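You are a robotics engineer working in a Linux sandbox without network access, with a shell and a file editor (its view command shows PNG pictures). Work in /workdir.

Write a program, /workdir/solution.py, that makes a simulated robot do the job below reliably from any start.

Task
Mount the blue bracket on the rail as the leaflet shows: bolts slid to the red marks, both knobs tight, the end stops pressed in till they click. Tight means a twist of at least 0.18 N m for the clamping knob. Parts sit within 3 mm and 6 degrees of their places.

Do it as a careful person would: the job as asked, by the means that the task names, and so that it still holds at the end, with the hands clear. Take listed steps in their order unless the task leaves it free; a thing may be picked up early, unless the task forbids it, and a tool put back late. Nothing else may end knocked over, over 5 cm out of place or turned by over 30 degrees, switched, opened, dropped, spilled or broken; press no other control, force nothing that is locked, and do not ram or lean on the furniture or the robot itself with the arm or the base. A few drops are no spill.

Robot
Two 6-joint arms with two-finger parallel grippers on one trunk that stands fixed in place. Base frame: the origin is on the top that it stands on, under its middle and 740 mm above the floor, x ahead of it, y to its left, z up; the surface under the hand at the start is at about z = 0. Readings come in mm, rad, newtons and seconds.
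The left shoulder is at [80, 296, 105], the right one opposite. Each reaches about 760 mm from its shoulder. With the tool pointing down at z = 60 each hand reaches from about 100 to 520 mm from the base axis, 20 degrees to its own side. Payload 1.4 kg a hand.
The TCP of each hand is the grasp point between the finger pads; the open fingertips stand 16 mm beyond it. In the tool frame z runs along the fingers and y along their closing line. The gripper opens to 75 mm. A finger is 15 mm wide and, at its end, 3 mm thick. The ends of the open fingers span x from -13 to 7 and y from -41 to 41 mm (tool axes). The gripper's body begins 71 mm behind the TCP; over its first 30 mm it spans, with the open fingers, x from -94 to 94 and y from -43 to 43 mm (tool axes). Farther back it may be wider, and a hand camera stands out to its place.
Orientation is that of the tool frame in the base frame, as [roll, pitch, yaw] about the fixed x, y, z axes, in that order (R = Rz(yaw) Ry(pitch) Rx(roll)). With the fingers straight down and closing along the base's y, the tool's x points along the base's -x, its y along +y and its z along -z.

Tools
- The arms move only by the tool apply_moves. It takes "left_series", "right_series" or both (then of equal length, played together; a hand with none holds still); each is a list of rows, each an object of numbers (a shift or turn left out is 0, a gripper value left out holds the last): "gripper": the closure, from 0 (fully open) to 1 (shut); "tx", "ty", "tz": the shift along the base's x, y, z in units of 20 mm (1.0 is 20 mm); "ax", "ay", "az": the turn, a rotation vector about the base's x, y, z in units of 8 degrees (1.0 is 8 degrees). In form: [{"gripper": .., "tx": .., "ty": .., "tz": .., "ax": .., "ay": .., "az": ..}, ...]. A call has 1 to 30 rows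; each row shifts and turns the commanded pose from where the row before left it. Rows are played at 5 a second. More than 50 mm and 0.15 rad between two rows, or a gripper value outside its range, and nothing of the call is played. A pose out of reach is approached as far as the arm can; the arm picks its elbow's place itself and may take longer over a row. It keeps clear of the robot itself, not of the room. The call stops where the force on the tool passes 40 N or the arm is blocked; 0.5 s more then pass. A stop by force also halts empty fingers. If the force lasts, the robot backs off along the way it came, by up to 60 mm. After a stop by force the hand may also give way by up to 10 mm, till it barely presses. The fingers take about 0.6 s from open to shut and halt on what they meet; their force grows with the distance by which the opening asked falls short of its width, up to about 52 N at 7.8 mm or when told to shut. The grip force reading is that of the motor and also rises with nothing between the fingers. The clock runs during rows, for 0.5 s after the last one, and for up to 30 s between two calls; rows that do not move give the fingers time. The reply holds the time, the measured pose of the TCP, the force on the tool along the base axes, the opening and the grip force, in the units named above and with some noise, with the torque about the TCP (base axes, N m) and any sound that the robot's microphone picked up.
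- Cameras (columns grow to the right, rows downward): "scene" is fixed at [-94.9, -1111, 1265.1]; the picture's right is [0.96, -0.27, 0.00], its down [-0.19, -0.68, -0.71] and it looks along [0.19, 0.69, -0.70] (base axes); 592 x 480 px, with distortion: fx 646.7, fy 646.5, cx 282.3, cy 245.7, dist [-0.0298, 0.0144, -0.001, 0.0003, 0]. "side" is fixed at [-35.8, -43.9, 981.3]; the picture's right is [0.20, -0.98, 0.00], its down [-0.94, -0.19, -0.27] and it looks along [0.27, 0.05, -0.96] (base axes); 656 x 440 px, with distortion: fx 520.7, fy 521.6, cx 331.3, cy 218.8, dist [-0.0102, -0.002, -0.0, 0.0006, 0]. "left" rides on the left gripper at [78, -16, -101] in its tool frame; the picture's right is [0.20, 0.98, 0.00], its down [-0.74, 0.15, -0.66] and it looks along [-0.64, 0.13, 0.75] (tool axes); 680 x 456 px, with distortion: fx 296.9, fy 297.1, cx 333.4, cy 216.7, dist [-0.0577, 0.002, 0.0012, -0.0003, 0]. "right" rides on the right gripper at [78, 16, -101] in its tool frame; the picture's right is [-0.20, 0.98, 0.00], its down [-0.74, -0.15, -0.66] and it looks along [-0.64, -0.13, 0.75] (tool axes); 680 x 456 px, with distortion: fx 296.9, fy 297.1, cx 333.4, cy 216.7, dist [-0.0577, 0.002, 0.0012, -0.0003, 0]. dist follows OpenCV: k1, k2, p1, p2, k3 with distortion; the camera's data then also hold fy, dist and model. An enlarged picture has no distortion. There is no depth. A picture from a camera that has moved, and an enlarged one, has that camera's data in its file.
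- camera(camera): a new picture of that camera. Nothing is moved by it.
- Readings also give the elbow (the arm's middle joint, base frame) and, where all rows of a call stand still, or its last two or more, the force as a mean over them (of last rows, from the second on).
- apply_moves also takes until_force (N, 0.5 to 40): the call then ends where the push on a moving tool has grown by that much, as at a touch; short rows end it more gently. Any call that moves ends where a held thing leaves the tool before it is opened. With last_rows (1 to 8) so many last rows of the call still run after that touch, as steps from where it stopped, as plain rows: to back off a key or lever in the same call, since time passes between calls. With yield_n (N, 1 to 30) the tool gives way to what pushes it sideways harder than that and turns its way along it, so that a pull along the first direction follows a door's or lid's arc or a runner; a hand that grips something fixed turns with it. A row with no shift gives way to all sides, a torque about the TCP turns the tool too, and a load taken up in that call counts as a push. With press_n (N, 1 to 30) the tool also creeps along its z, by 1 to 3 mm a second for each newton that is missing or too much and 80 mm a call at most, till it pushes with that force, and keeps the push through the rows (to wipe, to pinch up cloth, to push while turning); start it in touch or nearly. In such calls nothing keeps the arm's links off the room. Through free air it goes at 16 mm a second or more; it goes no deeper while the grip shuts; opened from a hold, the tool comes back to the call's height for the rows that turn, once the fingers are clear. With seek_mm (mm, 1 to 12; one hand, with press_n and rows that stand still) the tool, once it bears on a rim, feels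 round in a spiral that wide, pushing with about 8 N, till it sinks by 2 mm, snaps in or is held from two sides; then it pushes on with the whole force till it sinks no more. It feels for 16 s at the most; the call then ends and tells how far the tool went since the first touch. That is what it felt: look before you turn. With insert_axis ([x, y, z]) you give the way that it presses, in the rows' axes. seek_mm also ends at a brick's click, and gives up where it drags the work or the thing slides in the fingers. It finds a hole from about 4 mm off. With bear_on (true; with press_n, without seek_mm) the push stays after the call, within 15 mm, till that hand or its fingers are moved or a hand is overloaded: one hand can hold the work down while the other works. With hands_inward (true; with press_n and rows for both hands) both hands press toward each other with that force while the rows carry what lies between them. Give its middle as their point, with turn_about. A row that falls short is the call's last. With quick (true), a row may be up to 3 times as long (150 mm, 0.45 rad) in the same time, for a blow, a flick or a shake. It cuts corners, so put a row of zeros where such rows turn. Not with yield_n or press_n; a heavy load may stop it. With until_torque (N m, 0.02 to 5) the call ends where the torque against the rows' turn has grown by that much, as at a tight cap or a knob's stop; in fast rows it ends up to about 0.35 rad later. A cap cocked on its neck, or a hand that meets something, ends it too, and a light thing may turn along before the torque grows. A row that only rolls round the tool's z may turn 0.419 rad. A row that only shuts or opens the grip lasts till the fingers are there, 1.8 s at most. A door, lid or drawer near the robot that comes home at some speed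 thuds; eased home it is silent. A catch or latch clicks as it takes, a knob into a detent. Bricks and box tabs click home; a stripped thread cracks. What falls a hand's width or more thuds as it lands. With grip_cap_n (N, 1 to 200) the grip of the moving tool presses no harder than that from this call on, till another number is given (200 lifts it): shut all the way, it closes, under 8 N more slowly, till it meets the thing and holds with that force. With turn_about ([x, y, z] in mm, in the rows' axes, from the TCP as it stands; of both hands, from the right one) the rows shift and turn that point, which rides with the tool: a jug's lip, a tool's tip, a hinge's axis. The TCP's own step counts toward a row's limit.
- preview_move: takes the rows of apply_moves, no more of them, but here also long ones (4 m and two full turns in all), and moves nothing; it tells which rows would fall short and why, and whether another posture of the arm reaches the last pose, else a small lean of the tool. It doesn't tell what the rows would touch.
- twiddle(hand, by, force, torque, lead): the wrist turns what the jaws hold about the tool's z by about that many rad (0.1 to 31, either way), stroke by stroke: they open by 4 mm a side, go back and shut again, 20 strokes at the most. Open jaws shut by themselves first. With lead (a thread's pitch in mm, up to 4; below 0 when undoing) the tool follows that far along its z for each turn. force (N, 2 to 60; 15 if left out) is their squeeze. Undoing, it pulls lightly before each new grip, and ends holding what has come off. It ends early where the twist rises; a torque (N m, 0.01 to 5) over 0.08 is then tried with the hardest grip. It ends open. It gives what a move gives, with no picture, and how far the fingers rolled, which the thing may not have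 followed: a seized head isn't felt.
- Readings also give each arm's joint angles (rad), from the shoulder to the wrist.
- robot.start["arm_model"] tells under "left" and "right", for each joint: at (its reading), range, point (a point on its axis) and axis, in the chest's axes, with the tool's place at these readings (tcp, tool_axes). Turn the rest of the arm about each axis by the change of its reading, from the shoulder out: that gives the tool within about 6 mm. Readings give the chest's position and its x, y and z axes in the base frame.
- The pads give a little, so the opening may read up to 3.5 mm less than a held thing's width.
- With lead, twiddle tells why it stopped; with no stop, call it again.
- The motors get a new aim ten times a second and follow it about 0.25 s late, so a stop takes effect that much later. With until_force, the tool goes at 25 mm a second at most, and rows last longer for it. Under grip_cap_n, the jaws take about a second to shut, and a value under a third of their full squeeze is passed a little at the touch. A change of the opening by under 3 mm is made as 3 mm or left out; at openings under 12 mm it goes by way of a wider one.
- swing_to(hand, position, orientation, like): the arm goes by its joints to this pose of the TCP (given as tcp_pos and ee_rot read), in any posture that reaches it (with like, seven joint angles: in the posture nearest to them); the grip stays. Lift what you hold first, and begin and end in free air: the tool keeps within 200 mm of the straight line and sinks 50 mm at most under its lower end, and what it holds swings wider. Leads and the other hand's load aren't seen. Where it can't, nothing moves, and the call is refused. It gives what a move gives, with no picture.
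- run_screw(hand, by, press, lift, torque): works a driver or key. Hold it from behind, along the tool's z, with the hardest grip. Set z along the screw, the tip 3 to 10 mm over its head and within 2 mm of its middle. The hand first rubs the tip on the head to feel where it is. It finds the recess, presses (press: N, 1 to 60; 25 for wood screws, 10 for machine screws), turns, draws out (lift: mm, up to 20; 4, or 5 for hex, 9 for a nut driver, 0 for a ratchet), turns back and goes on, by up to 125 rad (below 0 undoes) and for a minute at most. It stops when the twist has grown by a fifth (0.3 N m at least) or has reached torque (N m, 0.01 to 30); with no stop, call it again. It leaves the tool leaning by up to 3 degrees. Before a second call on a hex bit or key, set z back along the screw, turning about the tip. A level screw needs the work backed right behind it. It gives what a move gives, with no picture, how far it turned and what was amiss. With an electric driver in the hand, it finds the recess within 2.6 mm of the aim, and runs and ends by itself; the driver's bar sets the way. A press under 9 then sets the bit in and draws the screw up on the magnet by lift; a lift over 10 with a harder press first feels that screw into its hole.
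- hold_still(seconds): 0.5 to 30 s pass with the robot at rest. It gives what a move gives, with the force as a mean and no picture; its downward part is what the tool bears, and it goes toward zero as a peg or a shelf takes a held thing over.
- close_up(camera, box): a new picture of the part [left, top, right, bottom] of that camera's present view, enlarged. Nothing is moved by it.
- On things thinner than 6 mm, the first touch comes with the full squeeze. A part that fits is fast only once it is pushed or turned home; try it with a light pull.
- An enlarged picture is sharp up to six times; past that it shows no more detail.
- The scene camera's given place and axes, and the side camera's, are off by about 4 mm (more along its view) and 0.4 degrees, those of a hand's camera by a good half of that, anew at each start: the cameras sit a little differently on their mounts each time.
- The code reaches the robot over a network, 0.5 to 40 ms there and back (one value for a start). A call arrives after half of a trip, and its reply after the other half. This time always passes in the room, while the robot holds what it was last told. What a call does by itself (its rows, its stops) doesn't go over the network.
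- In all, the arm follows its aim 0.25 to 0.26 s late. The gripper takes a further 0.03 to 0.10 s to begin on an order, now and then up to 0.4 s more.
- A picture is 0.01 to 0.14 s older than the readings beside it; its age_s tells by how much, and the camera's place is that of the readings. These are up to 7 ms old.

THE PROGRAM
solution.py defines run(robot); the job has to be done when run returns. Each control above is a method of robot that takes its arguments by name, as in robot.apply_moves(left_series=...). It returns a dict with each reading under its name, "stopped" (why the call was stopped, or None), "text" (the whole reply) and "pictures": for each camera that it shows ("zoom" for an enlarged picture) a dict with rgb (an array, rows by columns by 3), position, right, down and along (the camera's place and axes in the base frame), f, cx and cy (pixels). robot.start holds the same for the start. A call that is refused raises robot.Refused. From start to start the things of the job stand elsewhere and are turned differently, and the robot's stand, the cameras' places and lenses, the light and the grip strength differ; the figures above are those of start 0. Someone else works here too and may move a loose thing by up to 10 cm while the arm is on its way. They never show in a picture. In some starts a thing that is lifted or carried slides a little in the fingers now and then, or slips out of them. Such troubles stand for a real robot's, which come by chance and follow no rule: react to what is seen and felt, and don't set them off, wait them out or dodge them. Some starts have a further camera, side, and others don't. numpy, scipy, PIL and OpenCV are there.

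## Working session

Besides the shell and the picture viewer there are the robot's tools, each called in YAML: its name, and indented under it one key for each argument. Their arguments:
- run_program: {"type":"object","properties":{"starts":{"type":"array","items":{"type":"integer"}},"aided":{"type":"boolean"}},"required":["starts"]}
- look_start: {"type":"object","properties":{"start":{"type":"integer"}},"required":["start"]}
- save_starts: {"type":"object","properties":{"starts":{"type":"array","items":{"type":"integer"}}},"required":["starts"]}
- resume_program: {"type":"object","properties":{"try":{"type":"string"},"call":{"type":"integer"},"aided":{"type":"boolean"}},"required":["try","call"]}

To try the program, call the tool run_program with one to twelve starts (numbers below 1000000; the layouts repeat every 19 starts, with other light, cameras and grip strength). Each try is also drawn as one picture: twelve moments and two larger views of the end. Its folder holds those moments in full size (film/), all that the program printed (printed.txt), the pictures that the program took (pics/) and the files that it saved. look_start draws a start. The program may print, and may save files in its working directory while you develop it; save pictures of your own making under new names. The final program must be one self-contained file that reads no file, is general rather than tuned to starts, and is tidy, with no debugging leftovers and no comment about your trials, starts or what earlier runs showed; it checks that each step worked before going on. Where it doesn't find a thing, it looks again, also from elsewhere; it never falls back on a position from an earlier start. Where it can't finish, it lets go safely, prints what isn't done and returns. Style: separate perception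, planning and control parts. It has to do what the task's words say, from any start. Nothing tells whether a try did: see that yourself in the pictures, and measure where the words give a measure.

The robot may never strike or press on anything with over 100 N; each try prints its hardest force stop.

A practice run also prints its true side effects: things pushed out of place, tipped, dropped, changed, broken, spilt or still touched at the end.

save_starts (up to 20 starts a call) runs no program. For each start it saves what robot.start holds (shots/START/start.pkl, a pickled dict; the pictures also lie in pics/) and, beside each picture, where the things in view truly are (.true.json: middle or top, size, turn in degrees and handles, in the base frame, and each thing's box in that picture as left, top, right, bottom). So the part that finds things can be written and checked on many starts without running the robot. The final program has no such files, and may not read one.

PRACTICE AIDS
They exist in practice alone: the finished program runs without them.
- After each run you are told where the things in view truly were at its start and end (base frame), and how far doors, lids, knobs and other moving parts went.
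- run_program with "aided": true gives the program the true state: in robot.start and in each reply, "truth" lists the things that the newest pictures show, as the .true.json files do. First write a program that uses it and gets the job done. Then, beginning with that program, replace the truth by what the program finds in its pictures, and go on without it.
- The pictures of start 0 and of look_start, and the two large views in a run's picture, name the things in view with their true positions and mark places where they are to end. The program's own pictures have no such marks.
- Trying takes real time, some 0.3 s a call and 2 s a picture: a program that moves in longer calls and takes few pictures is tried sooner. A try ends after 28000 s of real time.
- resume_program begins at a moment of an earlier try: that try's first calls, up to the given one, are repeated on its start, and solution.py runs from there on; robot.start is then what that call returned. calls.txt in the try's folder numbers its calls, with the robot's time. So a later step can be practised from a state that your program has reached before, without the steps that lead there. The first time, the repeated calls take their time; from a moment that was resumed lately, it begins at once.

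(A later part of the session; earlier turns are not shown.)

run_program:
  starts: [1,2,6,7,8,9,12,13,15,17,18,10]

```text
start 1: the program ran to its end; ended at 2258 s after 1371 calls; force stops 0; side effects: none; picture: runs/027_start1/film.png
truly, at the start (base frame, mm): slotted rail middle [213.0, -6.0, 27.0], turned -28.0 degrees; angle bracket middle [343.0, -158.0, 33.0], turned -172.0 degrees; short slot bolt middle [305.0, 405.0, 6.0], turned -90.0 degrees; gold washer middle [220.0, 299.0, 23.0], turned -98.0 degrees; short slot bolt middle [288.0, 154.0, 6.0], turned -84.0 degrees; gold washer middle [210.0, 230.0, 23.0], turned -98.0 degrees; clamping knob middle [217.0, -176.0, 24.0], turned -108.0 degrees; end stop middle [237.0, -315.0, 24.0], turned -90.0 degrees; clamping knob middle [225.0, -239.0, 24.0], turned -90.0 degrees; end stop middle [338.0, -326.0, 15.0], turned 0.0 degrees; bracket board middle [265.0, -240.0, 10.0], turned -90.0 degrees; short bolt board middle [248.0, 285.0, 12.0], turned -98.0 degrees; rail leaflet middle [556.0, 114.0, 133.0], turned -80.0 degrees
truly, at the end (base frame, mm): slotted rail middle [213.0, -6.0, 27.0], turned -28.0 degrees; angle bracket middle [217.0, -1.0, 77.0], turned -28.0 degrees; short slot bolt middle [248.0, -24.0, 59.0], turned -32.0 degrees; gold washer middle [248.0, -25.0, 61.0], turned 58.0 degrees; short slot bolt middle [180.0, 12.0, 59.0], turned 148.0 degrees; gold washer middle [181.0, 11.0, 61.0], turned 82.0 degrees; clamping knob middle [180.0, 12.0, 75.0], turned -31.0 degrees; end stop middle [144.0, 31.0, 58.0], turned -29.0 degrees; clamping knob middle [248.0, -24.0, 75.0], turned 75.0 degrees; end stop middle [282.0, -43.0, 58.0], turned 151.0 degrees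; blue cloth middle [135.0, -682.0, 20.0], its own corners [[141.0, -562.0, 1.0], [179.0, -674.0, 3.0], [58.0, -740.0, 1.0], [79.0, -615.0, 1.0]], 29% lying open; short bolt board middle [248.0, 285.0, 12.0], turned -98.0 degrees; bracket board middle [264.0, -239.0, 10.0], turned -90.0 degrees
Trouble: the bolt doesn't enter the slot
Trouble: the bolt can't be brought to its place in this grasp
Trouble: the bolt can't be brought to its place in this grasp
undone []

start 2: the program ran to its end; ended at 3282 s after 2140 calls; force stops 0; side effects: none; picture: runs/027_start2/film.png
truly, at the start (base frame, mm): slotted rail middle [234.0, -8.0, 27.0], turned 5.0 degrees; angle bracket middle [297.0, -205.0, 35.0], turned -90.0 degrees; short slot bolt middle [284.0, 217.0, 28.0], turned 81.0 degrees; gold washer middle [227.0, 318.0, 23.0], turned -106.0 degrees; short slot bolt middle [355.0, 305.0, 6.0], turned 163.0 degrees; gold washer middle [208.0, 250.0, 23.0], turned -106.0 degrees; clamping knob middle [142.0, -172.0, 14.0], turned -173.0 degrees; end stop middle [237.0, -315.0, 24.0], turned -90.0 degrees; clamping knob middle [207.0, -214.0, 24.0], turned -65.0 degrees; end stop middle [297.0, -315.0, 24.0], turned -90.0 degrees; short bolt board middle [253.0, 300.0, 12.0], turned -106.0 degrees; bracket board middle [265.0, -240.0, 10.0], turned -90.0 degrees; rail leaflet middle [514.0, 116.0, 133.0], turned -96.0 degrees
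truly, at the end (base frame, mm): slotted rail middle [234.0, -8.0, 27.0], turned 5.0 degrees; angle bracket middle [297.0, -205.0, 35.0], turned -90.0 degrees; short slot bolt middle [196.0, -11.0, 58.0], turned -175.0 degrees; gold washer middle [227.0, 318.0, 23.0], turned -106.0 degrees; short slot bolt middle [78.0, 101.0, 6.0], turned 179.0 degrees; gold washer middle [208.0, 250.0, 23.0], turned -106.0 degrees; clamping knob middle [142.0, -172.0, 14.0], turned -173.0 degrees; end stop middle [237.0, -315.0, 24.0], turned -90.0 degrees; clamping knob middle [207.0, -214.0, 24.0], turned -65.0 degrees; end stop middle [297.0, -315.0, 24.0], turned -90.0 degrees; blue cloth middle [135.0, -682.0, 20.0], its own corners [[141.0, -562.0, 1.0], [179.0, -674.0, 3.0], [58.0, -740.0, 1.0], [79.0, -615.0, 1.0]], 29% lying open; short bolt board middle [253.0, 300.0, 12.0], turned -106.0 degrees; bracket board middle [265.0, -240.0, 10.0], turned -90.0 degrees
Trouble: the bolt doesn't enter the slot
Trouble: the bolt isn't where it was
Trouble: no way to take the bolt
Trouble: no clear way for the left arm
Trouble: no way to take the bolt
Trouble: no way to take the bolt
Trouble: no bolt was found
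Trouble: no way to take the bolt
Trouble: no way to take the bolt
Trouble: no way to take the bolt
Trouble: no way to take the bolt
Trouble: no way to take the bolt
Trouble: no way to take the bolt
Trouble: no way to take the bolt
Trouble: the bolt isn't where it was
Trouble: no way to take the bolt
Trouble: no way to take the bolt
Trouble: no way to take the bolt
Trouble: no way to take the bolt
Trouble: no way to take the bolt
Trouble: no way to take the bolt
Trouble: no way to take the bolt
Trouble: no way to take the bolt
Trouble: the bolt isn't where it was
Trouble: no way to take the bolt
Trouble: no way to take the bolt
undone [('bolt', 1), ('bracket', 0), ('washer', -1), ('washer', 1), ('knob', -1), ('knob', 1), ('end stop', -1), ('end stop', 1)]

start 6: the program ran to its end; ended at 2515 s after 1486 calls; force stops 0; side effects: none; picture: runs/027_start6/film.png
truly, at the start (base frame, mm): slotted rail middle [268.0, -78.0, 27.0], turned 149.0 degrees; angle bracket middle [332.0, -296.0, 35.0], turned -134.0 degrees; short slot bolt middle [247.0, 306.0, 6.0], turned -49.0 degrees; gold washer middle [236.0, 180.0, 23.0], turned -74.0 degrees; short slot bolt middle [202.0, 232.0, 28.0], turned -101.0 degrees; gold washer middle [255.0, 113.0, 23.0], turned -74.0 degrees; clamping knob middle [225.0, -271.0, 24.0], turned -90.0 degrees; end stop middle [237.0, -415.0, 24.0], turned -90.0 degrees; clamping knob middle [227.0, -354.0, 24.0], turned -81.0 degrees; end stop middle [297.0, -415.0, 24.0], turned -90.0 degrees; bracket board middle [265.0, -340.0, 10.0], turned -90.0 degrees; short bolt board middle [268.0, 179.0, 12.0], turned -74.0 degrees; rail leaflet middle [555.0, -87.0, 133.0], turned -84.0 degrees
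truly, at the end (base frame, mm): slotted rail middle [268.0, -78.0, 27.0], turned 149.0 degrees; angle bracket middle [264.0, -83.0, 77.0], turned 149.0 degrees; short slot bolt middle [300.0, -97.0, 59.0], turned -35.0 degrees; gold washer middle [300.0, -97.0, 61.0], turned 130.0 degrees; short slot bolt middle [234.0, -58.0, 59.0], turned 145.0 degrees; gold washer middle [234.0, -58.0, 61.0], turned 82.0 degrees; clamping knob middle [234.0, -58.0, 75.0], turned 32.0 degrees; end stop middle [201.0, -38.0, 58.0], turned -31.0 degrees; clamping knob middle [300.0, -97.0, 75.0], turned 40.0 degrees; end stop middle [297.0, -417.0, 28.0], turned -90.0 degrees; blue cloth middle [135.0, -782.0, 20.0], its own corners [[141.0, -662.0, 1.0], [179.0, -774.0, 3.0], [58.0, -840.0, 1.0], [79.0, -715.0, 1.0]], 29% lying open; bracket board middle [254.0, -339.0, 10.0], turned -95.0 degrees; short bolt board middle [267.0, 179.0, 12.0], turned -74.0 degrees
Trouble: the fingers missed the washer
Trouble: the fingers missed the washer
Trouble: the fingers missed the end stop
Trouble: no way to take the end stop
Trouble: no way to take the end stop
Trouble: no way to take the end stop
Trouble: no way to take the end stop
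Trouble: no way to take the end stop
Trouble: no way to take the end stop
Trouble: no way to take the end stop
Trouble: no way to take the end stop
Trouble: no way to take the end stop
Trouble: no way to take the end stop
Trouble: no way to take the end stop
Trouble: no way to take the end stop
Trouble: no way to take the end stop
Trouble: no way to take the end stop
Trouble: no way to take the end stop
Trouble: no way to take the end stop
Trouble: no way to take the end stop
Trouble: no way to take the end stop
Trouble: no way to take the end stop
Trouble: no way to take the end stop
Trouble: no way to take the end stop
Trouble: no way to take the end stop
Trouble: no way to take the end stop
undone [('end stop', -1)]

start 7: the program ran to its end; ended at 7467 s after 4912 calls; force stops 0; side effects: none; picture: runs/027_start7/film.png
truly, at the start (base frame, mm): slotted rail middle [192.0, -2.0, 27.0], turned -40.0 degrees; angle bracket middle [297.0, -205.0, 35.0], turned -90.0 degrees; short slot bolt middle [339.0, 339.0, 9.0], turned -73.0 degrees; gold washer middle [209.0, 323.0, 23.0], turned -67.0 degrees; short slot bolt middle [266.0, 323.0, 28.0], turned -173.0 degrees; gold washer middle [236.0, 258.0, 23.0], turned -67.0 degrees; clamping knob middle [225.0, -171.0, 24.0], turned -90.0 degrees; end stop middle [237.0, -315.0, 24.0], turned -90.0 degrees; clamping knob middle [238.0, -260.0, 24.0], turned -114.0 degrees; end stop middle [297.0, -315.0, 24.0], turned -90.0 degrees; bracket board middle [265.0, -240.0, 10.0], turned -90.0 degrees; short bolt board middle [241.0, 325.0, 12.0], turned -67.0 degrees; rail leaflet middle [542.0, 110.0, 133.0], turned -103.0 degrees
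truly, at the end (base frame, mm): slotted rail middle [192.0, -2.0, 27.0], turned -40.0 degrees; angle bracket middle [297.0, -205.0, 35.0], turned -90.0 degrees; short slot bolt middle [330.0, 53.0, 9.0], turned -179.0 degrees; gold washer middle [209.0, 323.0, 23.0], turned -67.0 degrees; short slot bolt middle [164.0, 22.0, 58.0], turned -41.0 degrees; gold washer middle [236.0, 258.0, 23.0], turned -67.0 degrees; clamping knob middle [225.0, -171.0, 24.0], turned -90.0 degrees; end stop middle [237.0, -315.0, 24.0], turned -90.0 degrees; clamping knob middle [238.0, -260.0, 24.0], turned -114.0 degrees; end stop middle [297.0, -315.0, 24.0], turned -90.0 degrees; blue cloth middle [135.0, -682.0, 20.0], its own corners [[141.0, -562.0, 1.0], [179.0, -674.0, 3.0], [58.0, -740.0, 1.0], [79.0, -615.0, 1.0]], 29% lying open; short bolt board middle [241.0, 325.0, 12.0], turned -67.0 degrees; bracket board middle [265.0, -240.0, 10.0], turned -90.0 degrees
Trouble: no bolt was found
Trouble: no way to take the bolt
Trouble: no way to take the bolt
Trouble: the right arm stopped: stopped in row 9 (right hand): the held thing left the tool; the commanded pose is now the measured one
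Trouble: no way to take the bolt
Trouble: no bolt was found
Trouble: no way to take the bolt
Trouble: no bolt was found
Trouble: no bolt was found
Trouble: no bolt was found
Trouble: no bolt was found
Trouble: no bolt was found
Trouble: no bolt was found
Trouble: no bolt was found
Trouble: no bolt was found
Trouble: no bolt was found
Trouble: no bolt was found
Trouble: no bolt was found
Trouble: no bolt was found
Trouble: no bolt was found
Trouble: no bolt was found
Trouble: no bolt was found
Trouble: no bolt was found
Trouble: no bolt was found
Trouble: no bolt was found
Trouble: no bolt was found
undone [('bolt', 1), ('bracket', 0), ('washer', -1), ('washer', 1), ('knob', -1), ('knob', 1), ('end stop', -1), ('end stop', 1)]

start 8: the program ran to its end; ended at 2265 s after 1467 calls; force stops 0; side effects: none; picture: runs/027_start8/film.png
truly, at the start (base frame, mm): slotted rail middle [242.0, 42.0, 27.0], turned 176.0 degrees; angle bracket middle [296.0, -122.0, 35.0], turned -91.0 degrees; short slot bolt middle [312.0, 478.0, 28.0], turned -96.0 degrees; gold washer middle [263.0, 389.0, 23.0], turned -70.0 degrees; short slot bolt middle [310.0, 433.0, 28.0], turned 7.0 degrees; gold washer middle [287.0, 323.0, 23.0], turned -70.0 degrees; clamping knob middle [154.0, -60.0, 12.0], turned 53.0 degrees; end stop middle [233.0, -231.0, 24.0], turned -91.0 degrees; clamping knob middle [223.0, -155.0, 24.0], turned -91.0 degrees; end stop middle [345.0, -232.0, 7.0], turned -6.0 degrees; short bolt board middle [295.0, 390.0, 12.0], turned -70.0 degrees; rail leaflet middle [531.0, 122.0, 133.0], turned -88.0 degrees; bracket board middle [263.0, -157.0, 10.0], turned -91.0 degrees; blue cloth middle [135.0, -582.0, 20.0], its own corners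 [[141.0, -462.0, 1.0], [179.0, -574.0, 3.0], [58.0, -640.0, 1.0], [79.0, -515.0, 1.0]], 29% lying open
truly, at the end (base frame, mm): slotted rail middle [242.0, 42.0, 27.0], turned 176.0 degrees; angle bracket middle [241.0, 36.0, 77.0], turned 176.0 degrees; short slot bolt middle [279.0, 40.0, 59.0], turned -8.0 degrees; gold washer middle [206.0, 45.0, 61.0], turned -113.0 degrees; short slot bolt middle [206.0, 44.0, 59.0], turned 172.0 degrees; gold washer middle [279.0, 40.0, 61.0], turned -81.0 degrees; clamping knob middle [206.0, 44.0, 75.0], turned -142.0 degrees; end stop middle [164.0, 47.0, 58.0], turned -2.0 degrees; clamping knob middle [279.0, 40.0, 75.0], turned 18.0 degrees; end stop middle [320.0, 37.0, 58.0], turned 175.0 degrees; blue cloth middle [135.0, -582.0, 20.0], its own corners [[141.0, -462.0, 1.0], [179.0, -574.0, 3.0], [58.0, -640.0, 1.0], [79.0, -515.0, 1.0]], 29% lying open; short bolt board middle [295.0, 390.0, 12.0], turned -70.0 degrees
Trouble: the bolt doesn't enter the slot
Trouble: the knob isn't where it was
Trouble: the fingers missed the end stop
undone []

start 9: the program ran to its end; ended at 2070 s after 1360 calls; force stops 0; side effects: none; picture: runs/027_start9/film.png
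truly, at the start (base frame, mm): slotted rail middle [197.0, 31.0, 27.0], turned -4.0 degrees; angle bracket middle [297.0, -205.0, 35.0], turned -90.0 degrees; short slot bolt middle [277.0, 386.0, 28.0], turned 77.0 degrees; gold washer middle [207.0, 324.0, 23.0], turned -92.0 degrees; short slot bolt middle [294.0, 244.0, 28.0], turned -92.0 degrees; gold washer middle [205.0, 254.0, 23.0], turned -92.0 degrees; clamping knob middle [225.0, -171.0, 24.0], turned -90.0 degrees; end stop middle [237.0, -315.0, 24.0], turned -90.0 degrees; clamping knob middle [230.0, -261.0, 24.0], turned 47.0 degrees; end stop middle [322.0, -305.0, 19.0], turned 11.0 degrees; bracket board middle [265.0, -240.0, 10.0], turned -90.0 degrees; short bolt board middle [237.0, 313.0, 12.0], turned -92.0 degrees; rail leaflet middle [544.0, 32.0, 133.0], turned -87.0 degrees
truly, at the end (base frame, mm): slotted rail middle [197.0, 31.0, 27.0], turned -4.0 degrees; angle bracket middle [199.0, 37.0, 77.0], turned -4.0 degrees; short slot bolt middle [159.0, 33.0, 59.0], turned -7.0 degrees; gold washer middle [236.0, 29.0, 61.0], turned 73.0 degrees; short slot bolt middle [236.0, 29.0, 59.0], turned 172.0 degrees; gold washer middle [159.0, 33.0, 61.0], turned 71.0 degrees; clamping knob middle [159.0, 33.0, 75.0], turned 71.0 degrees; end stop middle [119.0, 36.0, 58.0], turned 177.0 degrees; clamping knob middle [236.0, 29.0, 75.0], turned 177.0 degrees; end stop middle [275.0, 26.0, 58.0], turned 176.0 degrees; blue cloth middle [135.0, -682.0, 20.0], its own corners [[141.0, -562.0, 1.0], [179.0, -674.0, 3.0], [58.0, -740.0, 1.0], [79.0, -615.0, 1.0]], 29% lying open; short bolt board middle [237.0, 312.0, 12.0], turned -92.0 degrees; bracket board middle [263.0, -241.0, 10.0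], turned -91.0 degrees
Trouble: the bolt doesn't enter the slot
Trouble: the knob isn't where it was
undone []

start 12: the program ran to its end; ended at 2050 s after 1357 calls; force stops 0; side effects: none; picture: runs/027_start12/film.png
truly, at the start (base frame, mm): slotted rail middle [245.0, -14.0, 27.0], turned 149.0 degrees; angle bracket middle [297.0, -205.0, 35.0], turned -90.0 degrees; short slot bolt middle [289.0, 185.0, 28.0], turned 91.0 degrees; gold washer middle [234.0, 294.0, 23.0], turned -100.0 degrees; short slot bolt middle [284.0, 329.0, 28.0], turned 172.0 degrees; gold washer middle [222.0, 225.0, 23.0], turned -100.0 degrees; clamping knob middle [190.0, -149.0, 12.0], turned -155.0 degrees; end stop middle [237.0, -315.0, 24.0], turned -90.0 degrees; clamping knob middle [225.0, -239.0, 24.0], turned -90.0 degrees; end stop middle [297.0, -315.0, 24.0], turned -90.0 degrees; short bolt board middle [262.0, 279.0, 12.0], turned -100.0 degrees; bracket board middle [265.0, -240.0, 10.0], turned -90.0 degrees; rail leaflet middle [554.0, 33.0, 133.0], turned -87.0 degrees
truly, at the end (base frame, mm): slotted rail middle [245.0, -14.0, 27.0], turned 150.0 degrees; angle bracket middle [243.0, -20.0, 77.0], turned 150.0 degrees; short slot bolt middle [277.0, -33.0, 59.0], turned -34.0 degrees; gold washer middle [277.0, -33.0, 61.0], turned -91.0 degrees; short slot bolt middle [211.0, 6.0, 59.0], turned -34.0 degrees; gold washer middle [212.0, 6.0, 61.0], turned -79.0 degrees; clamping knob middle [211.0, 6.0, 75.0], turned -48.0 degrees; end stop middle [312.0, -54.0, 58.0], turned -30.0 degrees; clamping knob middle [277.0, -33.0, 75.0], turned 52.0 degrees; end stop middle [178.0, 26.0, 58.0], turned 149.0 degrees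; blue cloth middle [135.0, -682.0, 20.0], its own corners [[141.0, -562.0, 1.0], [179.0, -674.0, 3.0], [58.0, -740.0, 1.0], [79.0, -615.0, 1.0]], 29% lying open; short bolt board middle [262.0, 279.0, 12.0], turned -100.0 degrees; bracket board middle [266.0, -240.0, 10.0], turned -90.0 degrees
Trouble: the bolt doesn't enter the slot
Trouble: the bolt doesn't enter the slot
undone []

start 13: the program ran to its end; ended at 2847 s after 1279 calls; force stops 0; side effects: none; picture: runs/027_start13/film.png
truly, at the start (base frame, mm): slotted rail middle [236.0, 40.0, 27.0], turned -4.0 degrees; angle bracket middle [325.0, -260.0, 35.0], turned 139.0 degrees; short slot bolt middle [326.0, 254.0, 28.0], turned 96.0 degrees; gold washer middle [238.0, 246.0, 23.0], turned -87.0 degrees; short slot bolt middle [223.0, 111.0, 6.0], turned -90.0 degrees; gold washer middle [242.0, 176.0, 23.0], turned -87.0 degrees; clamping knob middle [184.0, -192.0, 15.0], turned -90.0 degrees; end stop middle [237.0, -365.0, 24.0], turned -90.0 degrees; clamping knob middle [225.0, -289.0, 24.0], turned -90.0 degrees; end stop middle [297.0, -365.0, 24.0], turned -90.0 degrees; bracket board middle [265.0, -290.0, 10.0], turned -90.0 degrees; short bolt board middle [269.0, 238.0, 12.0], turned -87.0 degrees; rail leaflet middle [532.0, -20.0, 133.0], turned -99.0 degrees
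truly, at the end (base frame, mm): slotted rail middle [236.0, 40.0, 27.0], turned -4.0 degrees; angle bracket middle [237.0, 46.0, 77.0], turned -4.0 degrees; short slot bolt middle [199.0, 43.0, 58.0], turned -4.0 degrees; gold washer middle [274.0, 37.0, 61.0], turned 106.0 degrees; short slot bolt middle [274.0, 37.0, 58.0], turned -4.0 degrees; gold washer middle [199.0, 43.0, 61.0], turned 137.0 degrees; clamping knob middle [184.0, -192.0, 15.0], turned -90.0 degrees; end stop middle [237.0, -365.0, 24.0], turned -90.0 degrees; clamping knob middle [225.0, -289.0, 24.0], turned -90.0 degrees; end stop middle [297.0, -365.0, 24.0], turned -90.0 degrees; blue cloth middle [135.0, -732.0, 20.0], its own corners [[141.0, -612.0, 1.0], [179.0, -724.0, 3.0], [58.0, -790.0, 1.0], [79.0, -665.0, 1.0]], 29% lying open; bracket board middle [265.0, -290.0, 10.0], turned -90.0 degrees; short bolt board middle [269.0, 238.0, 12.0], turned -87.0 degrees
Trouble: the bolt isn't where it was
Trouble: no way to take the bolt
Trouble: the bolt isn't seen in the fingers
Trouble: the bolt doesn't enter the slot
Trouble: the bolt doesn't enter the slot
Trouble: the bolt doesn't enter the slot
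Trouble: the knob isn't where it was
Trouble: the knob isn't where it was
Trouble: the knob isn't where it was
Trouble: the knob isn't where it was
Trouble: the knob isn't where it was
Trouble: the knob isn't where it was
Trouble: the knob isn't where it was
Trouble: the knob isn't where it was
Trouble: the knob isn't where it was
Trouble: the knob isn't where it was
Trouble: the knob isn't where it was
Trouble: the knob isn't where it was
Trouble: the knob isn't where it was
Trouble: the knob isn't where it was
Trouble: the knob isn't where it was
Trouble: the knob isn't where it was
Trouble: the knob isn't where it was
Trouble: the knob isn't where it was
Trouble: the knob isn't where it was
Trouble: the knob isn't where it was
undone [('knob', -1), ('knob', 1), ('end stop', -1), ('end stop', 1)]

start 15: the program ran to its end; ended at 3398 s after 1124 calls; force stops 0; side effects: none; picture: runs/027_start15/film.png
truly, at the start (base frame, mm): slotted rail middle [196.0, 116.0, 27.0], turned -4.0 degrees; angle bracket middle [247.0, -224.0, 35.0], turned -111.0 degrees; short slot bolt middle [263.0, 324.0, 28.0], turned -163.0 degrees; gold washer middle [180.0, 295.0, 23.0], turned -90.0 degrees; short slot bolt middle [171.0, 423.0, 9.0], turned 12.0 degrees; gold washer middle [180.0, 225.0, 23.0], turned -90.0 degrees; clamping knob middle [88.0, -148.0, 12.0], turned 131.0 degrees; end stop middle [187.0, -315.0, 24.0], turned -90.0 degrees; clamping knob middle [175.0, -239.0, 24.0], turned -90.0 degrees; end stop middle [247.0, -315.0, 24.0], turned -90.0 degrees; short bolt board middle [210.0, 285.0, 12.0], turned -90.0 degrees; rail leaflet middle [513.0, 101.0, 133.0], turned -97.0 degrees; bracket board middle [215.0, -240.0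, 10.0], turned -90.0 degrees
truly, at the end (base frame, mm): slotted rail middle [196.0, 116.0, 27.0], turned -4.0 degrees; angle bracket middle [247.0, -224.0, 35.0], turned -111.0 degrees; short slot bolt middle [234.0, 113.0, 58.0], turned -4.0 degrees; gold washer middle [180.0, 295.0, 23.0], turned -90.0 degrees; short slot bolt middle [171.0, 423.0, 9.0], turned 12.0 degrees; gold washer middle [180.0, 225.0, 23.0], turned -90.0 degrees; clamping knob middle [88.0, -148.0, 12.0], turned 131.0 degrees; end stop middle [187.0, -315.0, 24.0], turned -90.0 degrees; clamping knob middle [175.0, -239.0, 24.0], turned -90.0 degrees; end stop middle [247.0, -315.0, 24.0], turned -90.0 degrees; blue cloth middle [85.0, -682.0, 20.0], its own corners [[91.0, -562.0, 1.0], [129.0, -674.0, 3.0], [8.0, -740.0, 1.0], [29.0, -615.0, 1.0]], 29% lying open; short bolt board middle [210.0, 285.0, 12.0], turned -90.0 degrees; bracket board middle [215.0, -240.0, 10.0], turned -90.0 degrees
Trouble: the bolt doesn't enter the slot
Trouble: the bolt isn't seen clearly
Trouble: the bolt isn't seen clearly
Trouble: the bolt isn't seen clearly
Trouble: the bolt isn't seen clearly
Trouble: the bolt isn't seen clearly
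Trouble: the bolt isn't seen clearly
Trouble: the bolt isn't seen clearly
Trouble: the bolt isn't seen clearly
Trouble: the bolt isn't seen clearly
Trouble: the bolt isn't seen clearly
Trouble: the bolt isn't seen clearly
Trouble: the bolt isn't seen clearly
Trouble: the bolt isn't seen clearly
Trouble: the bolt isn't seen clearly
Trouble: the bolt isn't seen clearly
Trouble: the bolt isn't seen clearly
Trouble: the bolt isn't seen clearly
Trouble: the bolt isn't seen clearly
Trouble: the bolt isn't seen clearly
Trouble: the bolt isn't seen clearly
Trouble: the bolt isn't seen clearly
Trouble: the bolt isn't seen clearly
Trouble: the bolt isn't seen clearly
Trouble: the bolt isn't seen clearly
Trouble: the bolt isn't seen clearly
undone [('bolt', -1), ('bracket', 0), ('washer', -1), ('washer', 1), ('knob', -1), ('knob', 1), ('end stop', -1), ('end stop', 1)]

start 17: the program ran to its end; ended at 2236 s after 1028 calls; force stops 0; side effects: none; picture: runs/027_start17/film.png
truly, at the start (base frame, mm): slotted rail middle [225.0, 5.0, 27.0], turned -50.0 degrees; angle bracket middle [308.0, -195.0, 35.0], turned 85.0 degrees; short slot bolt middle [302.0, 347.0, 28.0], turned 74.0 degrees; gold washer middle [212.0, 285.0, 23.0], turned -107.0 degrees; short slot bolt middle [218.0, 328.0, 28.0], turned 104.0 degrees; gold washer middle [191.0, 218.0, 23.0], turned -107.0 degrees; clamping knob middle [186.0, -178.0, 15.0], turned 90.0 degrees; end stop middle [237.0, -315.0, 24.0], turned -90.0 degrees; clamping knob middle [225.0, -239.0, 24.0], turned -90.0 degrees; end stop middle [297.0, -315.0, 24.0], turned -90.0 degrees; bracket board middle [265.0, -240.0, 10.0], turned -90.0 degrees; short bolt board middle [237.0, 267.0, 12.0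], turned -107.0 degrees; rail leaflet middle [555.0, 80.0, 133.0], turned -99.0 degrees
truly, at the end (base frame, mm): slotted rail middle [225.0, 5.0, 27.0], turned -50.0 degrees; angle bracket middle [229.0, 9.0, 77.0], turned -50.0 degrees; short slot bolt middle [201.0, 34.0, 58.0], turned -50.0 degrees; gold washer middle [200.0, 34.0, 61.0], turned 105.0 degrees; short slot bolt middle [249.0, -24.0, 58.0], turned -50.0 degrees; gold washer middle [249.0, -24.0, 61.0], turned -165.0 degrees; clamping knob middle [186.0, -178.0, 15.0], turned 90.0 degrees; end stop middle [237.0, -315.0, 24.0], turned -90.0 degrees; clamping knob middle [225.0, -239.0, 24.0], turned -90.0 degrees; end stop middle [297.0, -315.0, 24.0], turned -90.0 degrees; blue cloth middle [135.0, -682.0, 20.0], its own corners [[141.0, -562.0, 1.0], [179.0, -674.0, 3.0], [58.0, -740.0, 1.0], [79.0, -615.0, 1.0]], 29% lying open; short bolt board middle [237.0, 267.0, 12.0], turned -107.0 degrees; bracket board middle [265.0, -240.0, 10.0], turned -90.0 degrees
Trouble: no way to take the bolt
Trouble: no way to take the bolt
Trouble: the left arm stopped: out of reach
Trouble: the left arm stopped: out of reach
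Trouble: the knob isn't where it was
Trouble: the knob isn't where it was
Trouble: the knob isn't where it was
Trouble: the knob isn't where it was
Trouble: the knob isn't where it was
Trouble: the knob isn't where it was
Trouble: the knob isn't where it was
Trouble: the knob isn't where it was
Trouble: the knob isn't where it was
Trouble: the knob isn't where it was
Trouble: the knob isn't where it was
Trouble: the knob isn't where it was
Trouble: the knob isn't where it was
Trouble: the knob isn't where it was
Trouble: the knob isn't where it was
Trouble: the knob isn't where it was
Trouble: the knob isn't where it was
Trouble: the knob isn't where it was
Trouble: the knob isn't where it was
Trouble: the knob isn't where it was
Trouble: the knob isn't where it was
Trouble: the knob isn't where it was
undone [('knob', -1), ('knob', 1), ('end stop', -1), ('end stop', 1)]

start 18: the program ran to its end; ended at 3707 s after 2258 calls; force stops 0; side effects: none; picture: runs/027_start18/film.png
truly, at the start (base frame, mm): slotted rail middle [204.0, 24.0, 27.0], turned 67.0 degrees; angle bracket middle [297.0, -205.0, 35.0], turned -90.0 degrees; short slot bolt middle [278.0, 255.0, 28.0], turned -160.0 degrees; gold washer middle [229.0, 318.0, 23.0], turned -109.0 degrees; short slot bolt middle [257.0, 158.0, 6.0], turned -109.0 degrees; gold washer middle [207.0, 252.0, 23.0], turned -109.0 degrees; clamping knob middle [225.0, -171.0, 24.0], turned -90.0 degrees; end stop middle [237.0, -315.0, 24.0], turned -90.0 degrees; clamping knob middle [225.0, -239.0, 24.0], turned -90.0 degrees; end stop middle [348.0, -294.0, 11.0], turned 25.0 degrees; short bolt board middle [255.0, 299.0, 12.0], turned -109.0 degrees; bracket board middle [265.0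, -240.0, 10.0], turned -90.0 degrees; rail leaflet middle [505.0, 44.0, 133.0], turned -75.0 degrees
truly, at the end (base frame, mm): slotted rail middle [204.0, 24.0, 27.0], turned 67.0 degrees; angle bracket middle [199.0, 26.0, 77.0], turned 67.0 degrees; short slot bolt middle [189.0, -10.0, 59.0], turned -117.0 degrees; gold washer middle [190.0, -10.0, 61.0], turned -98.0 degrees; short slot bolt middle [219.0, 59.0, 59.0], turned 63.0 degrees; gold washer middle [219.0, 58.0, 61.0], turned -98.0 degrees; clamping knob middle [189.0, -10.0, 75.0], turned -118.0 degrees; end stop middle [173.0, -48.0, 58.0], turned 68.0 degrees; clamping knob middle [219.0, 59.0, 75.0], turned 28.0 degrees; end stop middle [235.0, 96.0, 58.0], turned 68.0 degrees; blue cloth middle [135.0, -682.0, 20.0], its own corners [[141.0, -562.0, 1.0], [179.0, -674.0, 3.0], [58.0, -740.0, 1.0], [79.0, -615.0, 1.0]], 29% lying open; short bolt board middle [255.0, 299.0, 12.0], turned -109.0 degrees; bracket board middle [266.0, -240.0, 10.0], turned -90.0 degrees
Trouble: the bolt doesn't enter the slot
Trouble: the left arm stopped: stopped in row 6 (left hand): the held thing left the tool; the commanded pose is now the measured one
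Trouble: the left arm stopped: stopped in row 8 (left hand): the held thing left the tool; the commanded pose is now the measured one
Trouble: no bolt was found
Trouble: no bolt was found
undone []

start 10: the program ran to its end; ended at 2496 s after 1571 calls; force stops 0; side effects: none; picture: runs/027_start10/film.png
truly, at the start (base frame, mm): slotted rail middle [200.0, -19.0, 27.0], turned 170.0 degrees; angle bracket middle [288.0, -193.0, 35.0], turned 73.0 degrees; short slot bolt middle [271.0, 310.0, 28.0], turned 152.0 degrees; gold washer middle [182.0, 327.0, 23.0], turned -83.0 degrees; short slot bolt middle [236.0, 395.0, 28.0], turned -170.0 degrees; gold washer middle [190.0, 258.0, 23.0], turned -83.0 degrees; clamping knob middle [175.0, -171.0, 24.0], turned -90.0 degrees; end stop middle [187.0, -315.0, 24.0], turned -90.0 degrees; clamping knob middle [185.0, -226.0, 24.0], turned 149.0 degrees; end stop middle [288.0, -307.0, 15.0], turned 0.0 degrees; short bolt board middle [213.0, 321.0, 12.0], turned -83.0 degrees; bracket board middle [215.0, -240.0, 10.0], turned -90.0 degrees; rail leaflet middle [527.0, -2.0, 133.0], turned -86.0 degrees
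truly, at the end (base frame, mm): slotted rail middle [200.0, -19.0, 27.0], turned 170.0 degrees; angle bracket middle [199.0, -24.0, 77.0], turned 170.0 degrees; short slot bolt middle [238.0, -26.0, 59.0], turned -14.0 degrees; gold washer middle [163.0, -12.0, 61.0], turned -124.0 degrees; short slot bolt middle [163.0, -12.0, 59.0], turned 166.0 degrees; gold washer middle [238.0, -26.0, 61.0], turned -89.0 degrees; clamping knob middle [163.0, -12.0, 75.0], turned 32.0 degrees; end stop middle [277.0, -33.0, 58.0], turned -10.0 degrees; clamping knob middle [238.0, -26.0, 75.0], turned -88.0 degrees; end stop middle [123.0, -5.0, 58.0], turned 171.0 degrees; blue cloth middle [85.0, -682.0, 20.0], its own corners [[91.0, -562.0, 1.0], [129.0, -674.0, 3.0], [8.0, -740.0, 1.0], [29.0, -615.0, 1.0]], 29% lying open; short bolt board middle [213.0, 321.0, 12.0], turned -83.0 degrees; bracket board middle [214.0, -241.0, 10.0], turned -91.0 degrees
Trouble: the bolt doesn't enter the slot
Trouble: the bolt doesn't enter the slot
Trouble: the bolt doesn't enter the slot
Trouble: the bolt doesn't enter the slot
Trouble: the bolt doesn't enter the slot
undone []
```

```bash
cd /workdir
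tail -qn1 runs/027_start*/dev.log | cut -c1-60; grep -h "slid \[\|TROUBLE\|DONE bolt\|held \|plan bolt" runs/027_start10/dev.log | cut -c1-130 | head -48
```

```text
[1371 2258s/3268] END undone []
[1571 2496s/3541] END undone []
[1357 2050s/3027] END undone []
[1279 2848s/3062] END undone [('knob', -1), ('knob', 1), ('e
[1124 3398s/4437] END undone [('bolt', -1), ('bracket', 0), 
[1028 2236s/2304] END undone [('knob', -1), ('knob', 1), ('e
[2258 3707s/4998] END undone []
[2140 3282s/3668] END undone [('bolt', 1), ('bracket', 0), (
[1486 2516s/3344] END undone [('end stop', -1)]
[4912 7467s/7676] END undone [('bolt', 1), ('bracket', 0), (
[1467 2265s/3405] END undone []
[1360 2070s/3139] END undone []
[119 217s/261] plan bolt left 1.9 end 1 lean 0 [237.1 396.7  87.4] None
[122 223s/268] plan bolt left 0.4 end 1 lean 0 [237.9 397.1  87.6] None
[130 240s/285] held 0.66 [  -8.7    1.5    6.9  -38.7 -376.8  -37.4]
[133 248s/298] held 0.55 [ -0.2  -0.1   0.4  -1.1 -18.2   7.6]
[139 259s/319] held 0.64 [-0.2  0.1  0.3 -2.6 -7.7  7. ]
[142 262s/327] held 0.64 [-0.1 -0.   0.1 -0.7 -3.6  1.6]
[145 267s/336] slid [ 13.3  -3.7   1.8 -14.7 -36.1  -9.2] [-3.5  1.3  0.6]
[146 270s/340] slid [ 1.3  0.2 -0.4  0.3 -1.9 -0.4] [ 0.3 -0.5 -0.6]
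[147 270s/341] held 0.62 [-0.1  0.1  0.1 -0.9 -4.  -0.4]
[150 273s/347] held 0.63 [ 0.  -0.1 -0.  -0.9  0.2  2.6]
[153 279s/356] slid [ 13.4  -2.8   1.3 -12.5 -35.8 -14. ] [-2.   0.2  0.1]
[154 282s/359] slid [ 0.3  0.6 -1.  -0.1 -0.4  1.1] [-0.6 -1.4 -0.7]
[155 282s/360] held 0.62 [ 0.  -0.  -0.  -0.2 -1.9  2.4]
[158 288s/369] slid [ 13.4  -3.    2.6 -16.3 -41.2 -14.6] [-2.8  0.3 -0.3]
[159 291s/373] slid [ 1.5  1.  -0.4 -2.5 -1.1  4. ] [ 0.7 -0.9 -0.4]
[159 291s/373] TROUBLE the bolt doesn't enter the slot
[190 353s/438] plan bolt left 2.2 end 1 lean 1 [239.5 104.2  70.3] None
[193 358s/443] plan bolt left 0.6 end 1 lean 0 [238.8 104.   75.1] None
[201 375s/459] held 0.63 [ -1.2   0.1   0.5  -0.3 -10.6   0.4]
[204 381s/467] held 0.48 [-0.1  0.1  0.1 -0.6  0.1 10.1]
[208 387s/475] held 0.64 [-0.1 -0.   0.1  0.7 -2.1  0.4]
[211 392s/484] slid [  2.6  -0.2   0.4  -0.2 -10.2  -7.3] [-0.3 -0.7  1. ]
[212 396s/490] slid [ 0.9 -0.5  0.2 -4.8  0.3 -8.6] [-0.2  0.4  1.8]
[214 396s/492] held 0.59 [-0.4  0.1  0.2 -1.9 -8.7 -3. ]
[215 398s/494] slid [ 1.9  0.   0.7  4.  -2.3 -6.8] [-0.5  2.1 -1.5]
[217 398s/496] held 0.61 [-0.2  0.   0.2 -0.7 -2.5 -5.2]
[218 400s/498] slid [ 0.5 -0.2  0.4 -2.   4.2 -5.7] [ 0.1 -0.9  0.9]
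[220 400s/500] held 0.62 [-0.   0.   0.  -0.   0.3 -3.2]
[221 402s/503] slid [-0.5  0.6 -0.3  3.6  5.  -5. ] [ 0.3 -0.4  0.1]
[223 402s/504] held 0.61 [-0.   0.   0.1 -0.2  0.5 -2.2]
[224 404s/507] slid [-0.6  0.8  0.2  1.6 -0.4  1.7] [ 0.2 -1.   1.8]
[226 404s/509] held 0.62 [-0.   0.   0.1 -0.3  0.5 -3.1]
[231 409s/516] DONE bolt 1
[231 409s/517] plan bolt left 2.0 end -1 lean 0 [272.2 312.4  87.3] None
[234 414s/522] plan bolt left 0.5 end -1 lean 0 [272.6 312.5  87.3] None
[242 431s/541] held 0.67 [-0.7  0.2  0.3  1.5  0.2 -5.6]
[245 440s/553] held 0.59 [-0.1 -0.1  0.1  3.1  0.  -3.1]
[251 451s/569] held 0.71 [ 0.1 -0.  -0.2 -0.8 -2.3  2.9]
[255 457s/578] held 0.72 [ 0.  -0.1 -0.1 -0.1 -0.5  1.7]
[258 463s/588] slid [-7.   0.9  0.   3.7 26.7 -0.3] [ 0.5 -1.1  0.3]
[259 466s/592] slid [ 0.1  2.  -2.   3.4 -3.  -5.4] [ 0.5 -1.   0.1]
[260 466s/593] held 0.74 [ 0.2  0.  -0.2 -0.2  1.3 -1.2]
[264 472s/603] held 0.71 [-0.1 -0.  -0.1 -0.4 -0.7  0.9]
[268 477s/611] held 0.71 [ 0.   0.  -0.  -0.4 -0.6  0.8]
[271 483s/620] slid [-7.3  1.6  0.5 -2.8 30.2 -4.9] [ 1.8 -1.4  2.1]
[272 486s/625] slid [ 1.   1.7  1.5  1.3  0.9 -4.9] [ 0.1 -0.1  0.4]
[273 486s/626] held 0.69 [ 0.1 -0.  -0.1  0.4  0.2  1.6]
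[279 497s/641] held 0.70 [-0.3  0.   0.1 -0.7 -6.7  1.2]
```

```bash
cd /workdir && for s in 1 8 9 10 12 18 6; do echo "== $s"; grep -h "entered\|pulled\|  start" runs/027_start$s/dev.log | awk '/  start/{s=$0; next} /pulled/{print e; print s; print} /entered/{e=$0}' | cut -d' ' -f3- | paste - - - | cut -c1-150; done
```

```text
== 1
entered [ 0.7 -0.4 -3.5]	  start -18 [ 1.4  0.6 -0.2] [-0.2 -0.3 -4. ]	pulled [-36.4  -0.1  71.4]
entered [ 0.7  0.1 -3.2]	  start -18 [1.3 0.2 0.3] [-0.1 -0.2 -4. ]	pulled [40.3  0.1 71.9]
== 8
entered [ 0.4  0.1 -3.5]	  start -18 [-0.   0.2 -0.2] [-0.6 -0.3 -4. ]	pulled [36.8 -0.1 72. ]
entered [-0.   0.1 -3.4]	  start -18 [-1.4  0.4 -0.4] [ 0.6  0.1 -4. ]	pulled [-41.5   0.1  71.7]
== 9
entered [-0.3 -0.4 -3. ]	  start -18 [ 0.2 -0.3  0.3] [ 0.3 -0.  -4. ]	pulled [-35.   -0.3  72. ]
entered [ 1.5 -0.  -3.3]	  start -18 [ 1.2 -0.2 -0.1] [-1.2  0.2 -4. ]	pulled [42.4  0.2 72.3]
== 10
entered [-0.8  0.7 -3.2]	  start -18 [-1.3  0.6  0.2] [ 1.5 -0.4 -4. ]	pulled [36.2  1.1 71.6]
entered [-0.6  0.9 -2.7]	  start -18 [-1.4  0.9 -0.2] [ 1.6 -0.9 -4. ]	pulled [-40.3   1.3  72.2]
== 12
entered [-0.7  0.6 -3.5]	  start -18 [ 0.1 -0.2  0. ] [ 0.   0.2 -4. ]	pulled [36.1  0.5 70.5]
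entered [ 0.4 -0.3 -3.3]	  start -18 [-0.5  0.   0.2] [-0.   0.1 -4. ]	pulled [-38.1  -0.7  71.7]
== 18
entered [-1.1  0.3 -3.3]	  start -18 [-0.4 -1.7 -0. ] [ 0.4  1.3 -4. ]	pulled [-38.7  -1.1  72.3]
entered [-0.7 -0.2 -2.5]	  start -18 [ 0.4 -1.3 -0.3] [-0.3  1.3 -4. ]	pulled [36.9 -1.1 73. ]
== 6
entered [-1.9 -0.1 -2.4]	  start -18 [-0.3 -0.   0.4] [ 0.5  0.2 -4. ]	pulled [36.3  0.2 72.3]
entered [ 0.5  0.3 -2.8]	  start -18 [-1.  -0.4  0.1] [ 1.   0.4 -4. ]	pulled [-38.4   0.   71.4]
```

```bash
cd /workdir && cat > dev/brief.sh <<'E'
#!/bin/bash
# brief.sh RUN from to : log without fits
awk -v a=$2 -v b=$3 '{n=substr($1,2)+0} n>=a && n<=b' /workdir/runs/$1/dev.log | grep -v "    sight\|    reach \[\|  turn \|    fit \|aim \[\|STEP\|width \|at grasp${4:+\|$4}" | sed 's/s\/[0-9]*\]/]/; s/  */ /g' | cut -c1-140
E
chmod +x dev/brief.sh; dev/brief.sh 027_start2 110 480 "locate\|settled\|slid\|short" | head -60; echo; dev/brief.sh 027_start7 66 130 | grep -i bolt | head -30
```

```text
[215 349] plan bolt left 2.1 end -1 lean 0 [283.4 217.2 87.3] None
[219 362] plan bolt left 0.6 end -1 lean 0 [285.2 218.7 87.6] None
[228 381] held 0.67 [ -9.6 1.1 7.3 -29.2 -410.4 -2.8]
[232 392] held 0.64 [-0.3 0. 0.2 1.2 -6.7 -8.2]
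[237 400] held 0.69 [-0.1 0. 0.2 -0.5 -1.2 4.5]
[242 408] held 0.66 [-0.1 0. 0.2 -0.9 0.9 -0.4]
[245 412] held 0.67 [-0.1 -0. 0.2 -0.2 0.1 0.2]
[250 420] held 0.66 [-0.1 -0. 0.2 -0.6 0.2 -1.5]
[254 426] held 0.68 [-0.1 0. 0.1 -0.8 -0.1 1.1]
[258 432] held 0.69 [-0. 0.1 -0. -0.2 -0.2 -1. ]
[262 441] TROUBLE the bolt doesn't enter the slot
[294 509] plan bolt left 24.2 end 0 lean 3 [362.6 304.9 56.7] [ 87.7 100. 16.7]
[297 523] TROUBLE the bolt isn't where it was
[314 559] plan bolt left 24.5 end 0 lean 11 [383. 230.2 56.7] [ 86.2 100. 16.7]
[317 575] plan bolt left 22.9 end 0 lean 11 [384.5 230.6 56.7] [ 86.2 100. 16.7]
[327 606] held 0.54 [ 1.4 0.3 0.8 -4.7 5.5 9.3]
[335 624] plan bolt right 15.0 end 0 lean 34 [93.3 98.8 56.4] [ 425.7 -297.4 30.8]
[340 648] TROUBLE no way to take the bolt
[415 744] plan bolt left 2.1 end -1 lean 1 [295.4 485.6 75.8] None
[418 749] plan bolt left 0.6 end -1 lean 1 [294.2 486.3 75.9] None
[426 766] held 0.69 [ 1.5 0.2 2.4 5.5 2.4 -4.2]
[430 777] held 0.51 [-0.3 -0.1 -0.1 1.7 -9.6 14.4]
[436 788] held 0.79 [ 0.1 -0. -0.2 -0.2 -1. 4. ]
[442 797] held 0.57 [-0.3 0.1 0.1 -2.6 -7.9 1. ]
[445 800] held 0.59 [ 0. 0.1 -0. -2.5 -0.7 0.5]
[448 801] held 0.58 [ 0.1 0.1 -0. -2. 1. -0.4]
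[451 803] held 0.58 [-0.1 0. -0. -1.6 -2.7 1.6]
[454 805] held 0.59 [-0. -0. -0. -0.3 -1.6 -0.6]
[460 812] mounted bolt -1 0.49 [-3.3 0.1 -0. -0.1 -2.4 -8.2]
[465 825] mounted bolt -1 0.82 [-3.4 -0.3 0. 1.6 -3.6 13. ]
[470 832] mounted bolt -1 0.81 [-3.2 -0.3 -0. 1.6 -4.1 32.7]
[473 835] mounted bolt -1 0.83 [-3.2 -0.3 -0. 1.6 -4.7 48.1]
[478 841] held 0.43 [-1.2 0.2 -0.5 -1.5 -2.6 -6.7]

[71 140] locate BOLT pic 71 sup 0.00 col 0.00 strain 0.0 score 0.00 [ 0. 0. 16.] tilt 0.0 0.1s
[78 144] locate BOLT pic 78 sup 0.15 col 0.38 strain 1.4 score 0.30 [ 220.6 -180.5 13.8] tilt 107.1 0.2s
[79 144] locate BOLT pic 79 sup 0.19 col 0.46 strain 0.3 score 0.37 [ 263.5 -102. 22. ] tilt 1.6 0.2s
[80 144] locate BOLT pic 80 sup 0.18 col 0.38 strain 2.1 score 0.32 [ 97.7 -363. 14.2] tilt 101.3 0.2s
[81 144] locate BOLT pic 81 sup 0.06 col 0.12 strain 0.2 score 0.10 [ 79.8 -207.5 11.1] tilt 94.3 0.2s
[87 150] locate BOLT pic 87 sup 0.07 col 0.00 strain 0.1 score 0.07 [ 291. -179.3 12.8] tilt 93.9 0.2s
[88 150] locate BOLT pic 88 sup 0.14 col 0.40 strain 1.0 score 0.30 [ 215.9 -171.1 21.5] tilt 4.4 0.3s
[89 150] locate BOLT pic 89 sup 0.21 col 0.48 strain 1.2 score 0.39 [ 228.9 -258.6 22.5] tilt 4.8 0.2s
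[99 165] locate BOLT pic 99 sup 0.14 col 0.36 strain 0.2 score 0.28 [ 221.1 -172.1 15.1] tilt 107.5 0.2s
[104 176] locate BOLT pic 104 sup 0.12 col 0.20 strain 0.3 score 0.20 [ 61.5 -382.5 15.6] tilt 109.1 0.3s
[108 185] locate BOLT pic 108 sup 0.00 col 0.00 strain 0.0 score 0.00 [ 0. 0. 16.] tilt 0.0 0.2s
[114 190] locate BOLT pic 114 sup 0.12 col 0.20 strain 0.2 score 0.20 [ 89.1 221.8 15.3] tilt 106.4 0.2s
[115 190] locate BOLT pic 115 sup 0.55 col 0.82 strain 0.3 score 0.87 [263.8 326. 23.5] tilt 0.9 0.3s
[115 190] settled BOLT pic 115 sup 0.54 col 0.83 strain 0.7 score 0.87 [264.8 325.1 27.9] tilt 0.3 0.0s
[121 203] locate BOLT pic 121 sup 0.27 col 0.32 strain 2.2 score 0.39 [130.7 91.5 12.7] tilt 94.7 0.2s
[122 203] locate BOLT pic 122 sup 0.00 col 0.00 strain 0.0 score 0.00 [ 0. 0. 16.] tilt 0.0 0.1s
[123 203] locate BOLT pic 123 sup 0.08 col 0.18 strain 1.4 score 0.15 [ 72.6 209.9 21. ] tilt 1.1 0.3s
[128 214] locate BOLT pic 128 sup 0.16 col 0.58 strain 0.8 score 0.39 [339.4 341. 21.2] tilt 3.0 0.2s
[129 214] locate BOLT pic 129 sup 0.09 col 0.24 strain 1.0 score 0.19 [235.5 605.1 20.4] tilt 2.0 0.2s
[130 214] locate BOLT pic 130 sup 0.14 col 0.26 strain 0.2 score 0.24 [320. 605.2 20.8] tilt 0.9 0.3s
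```

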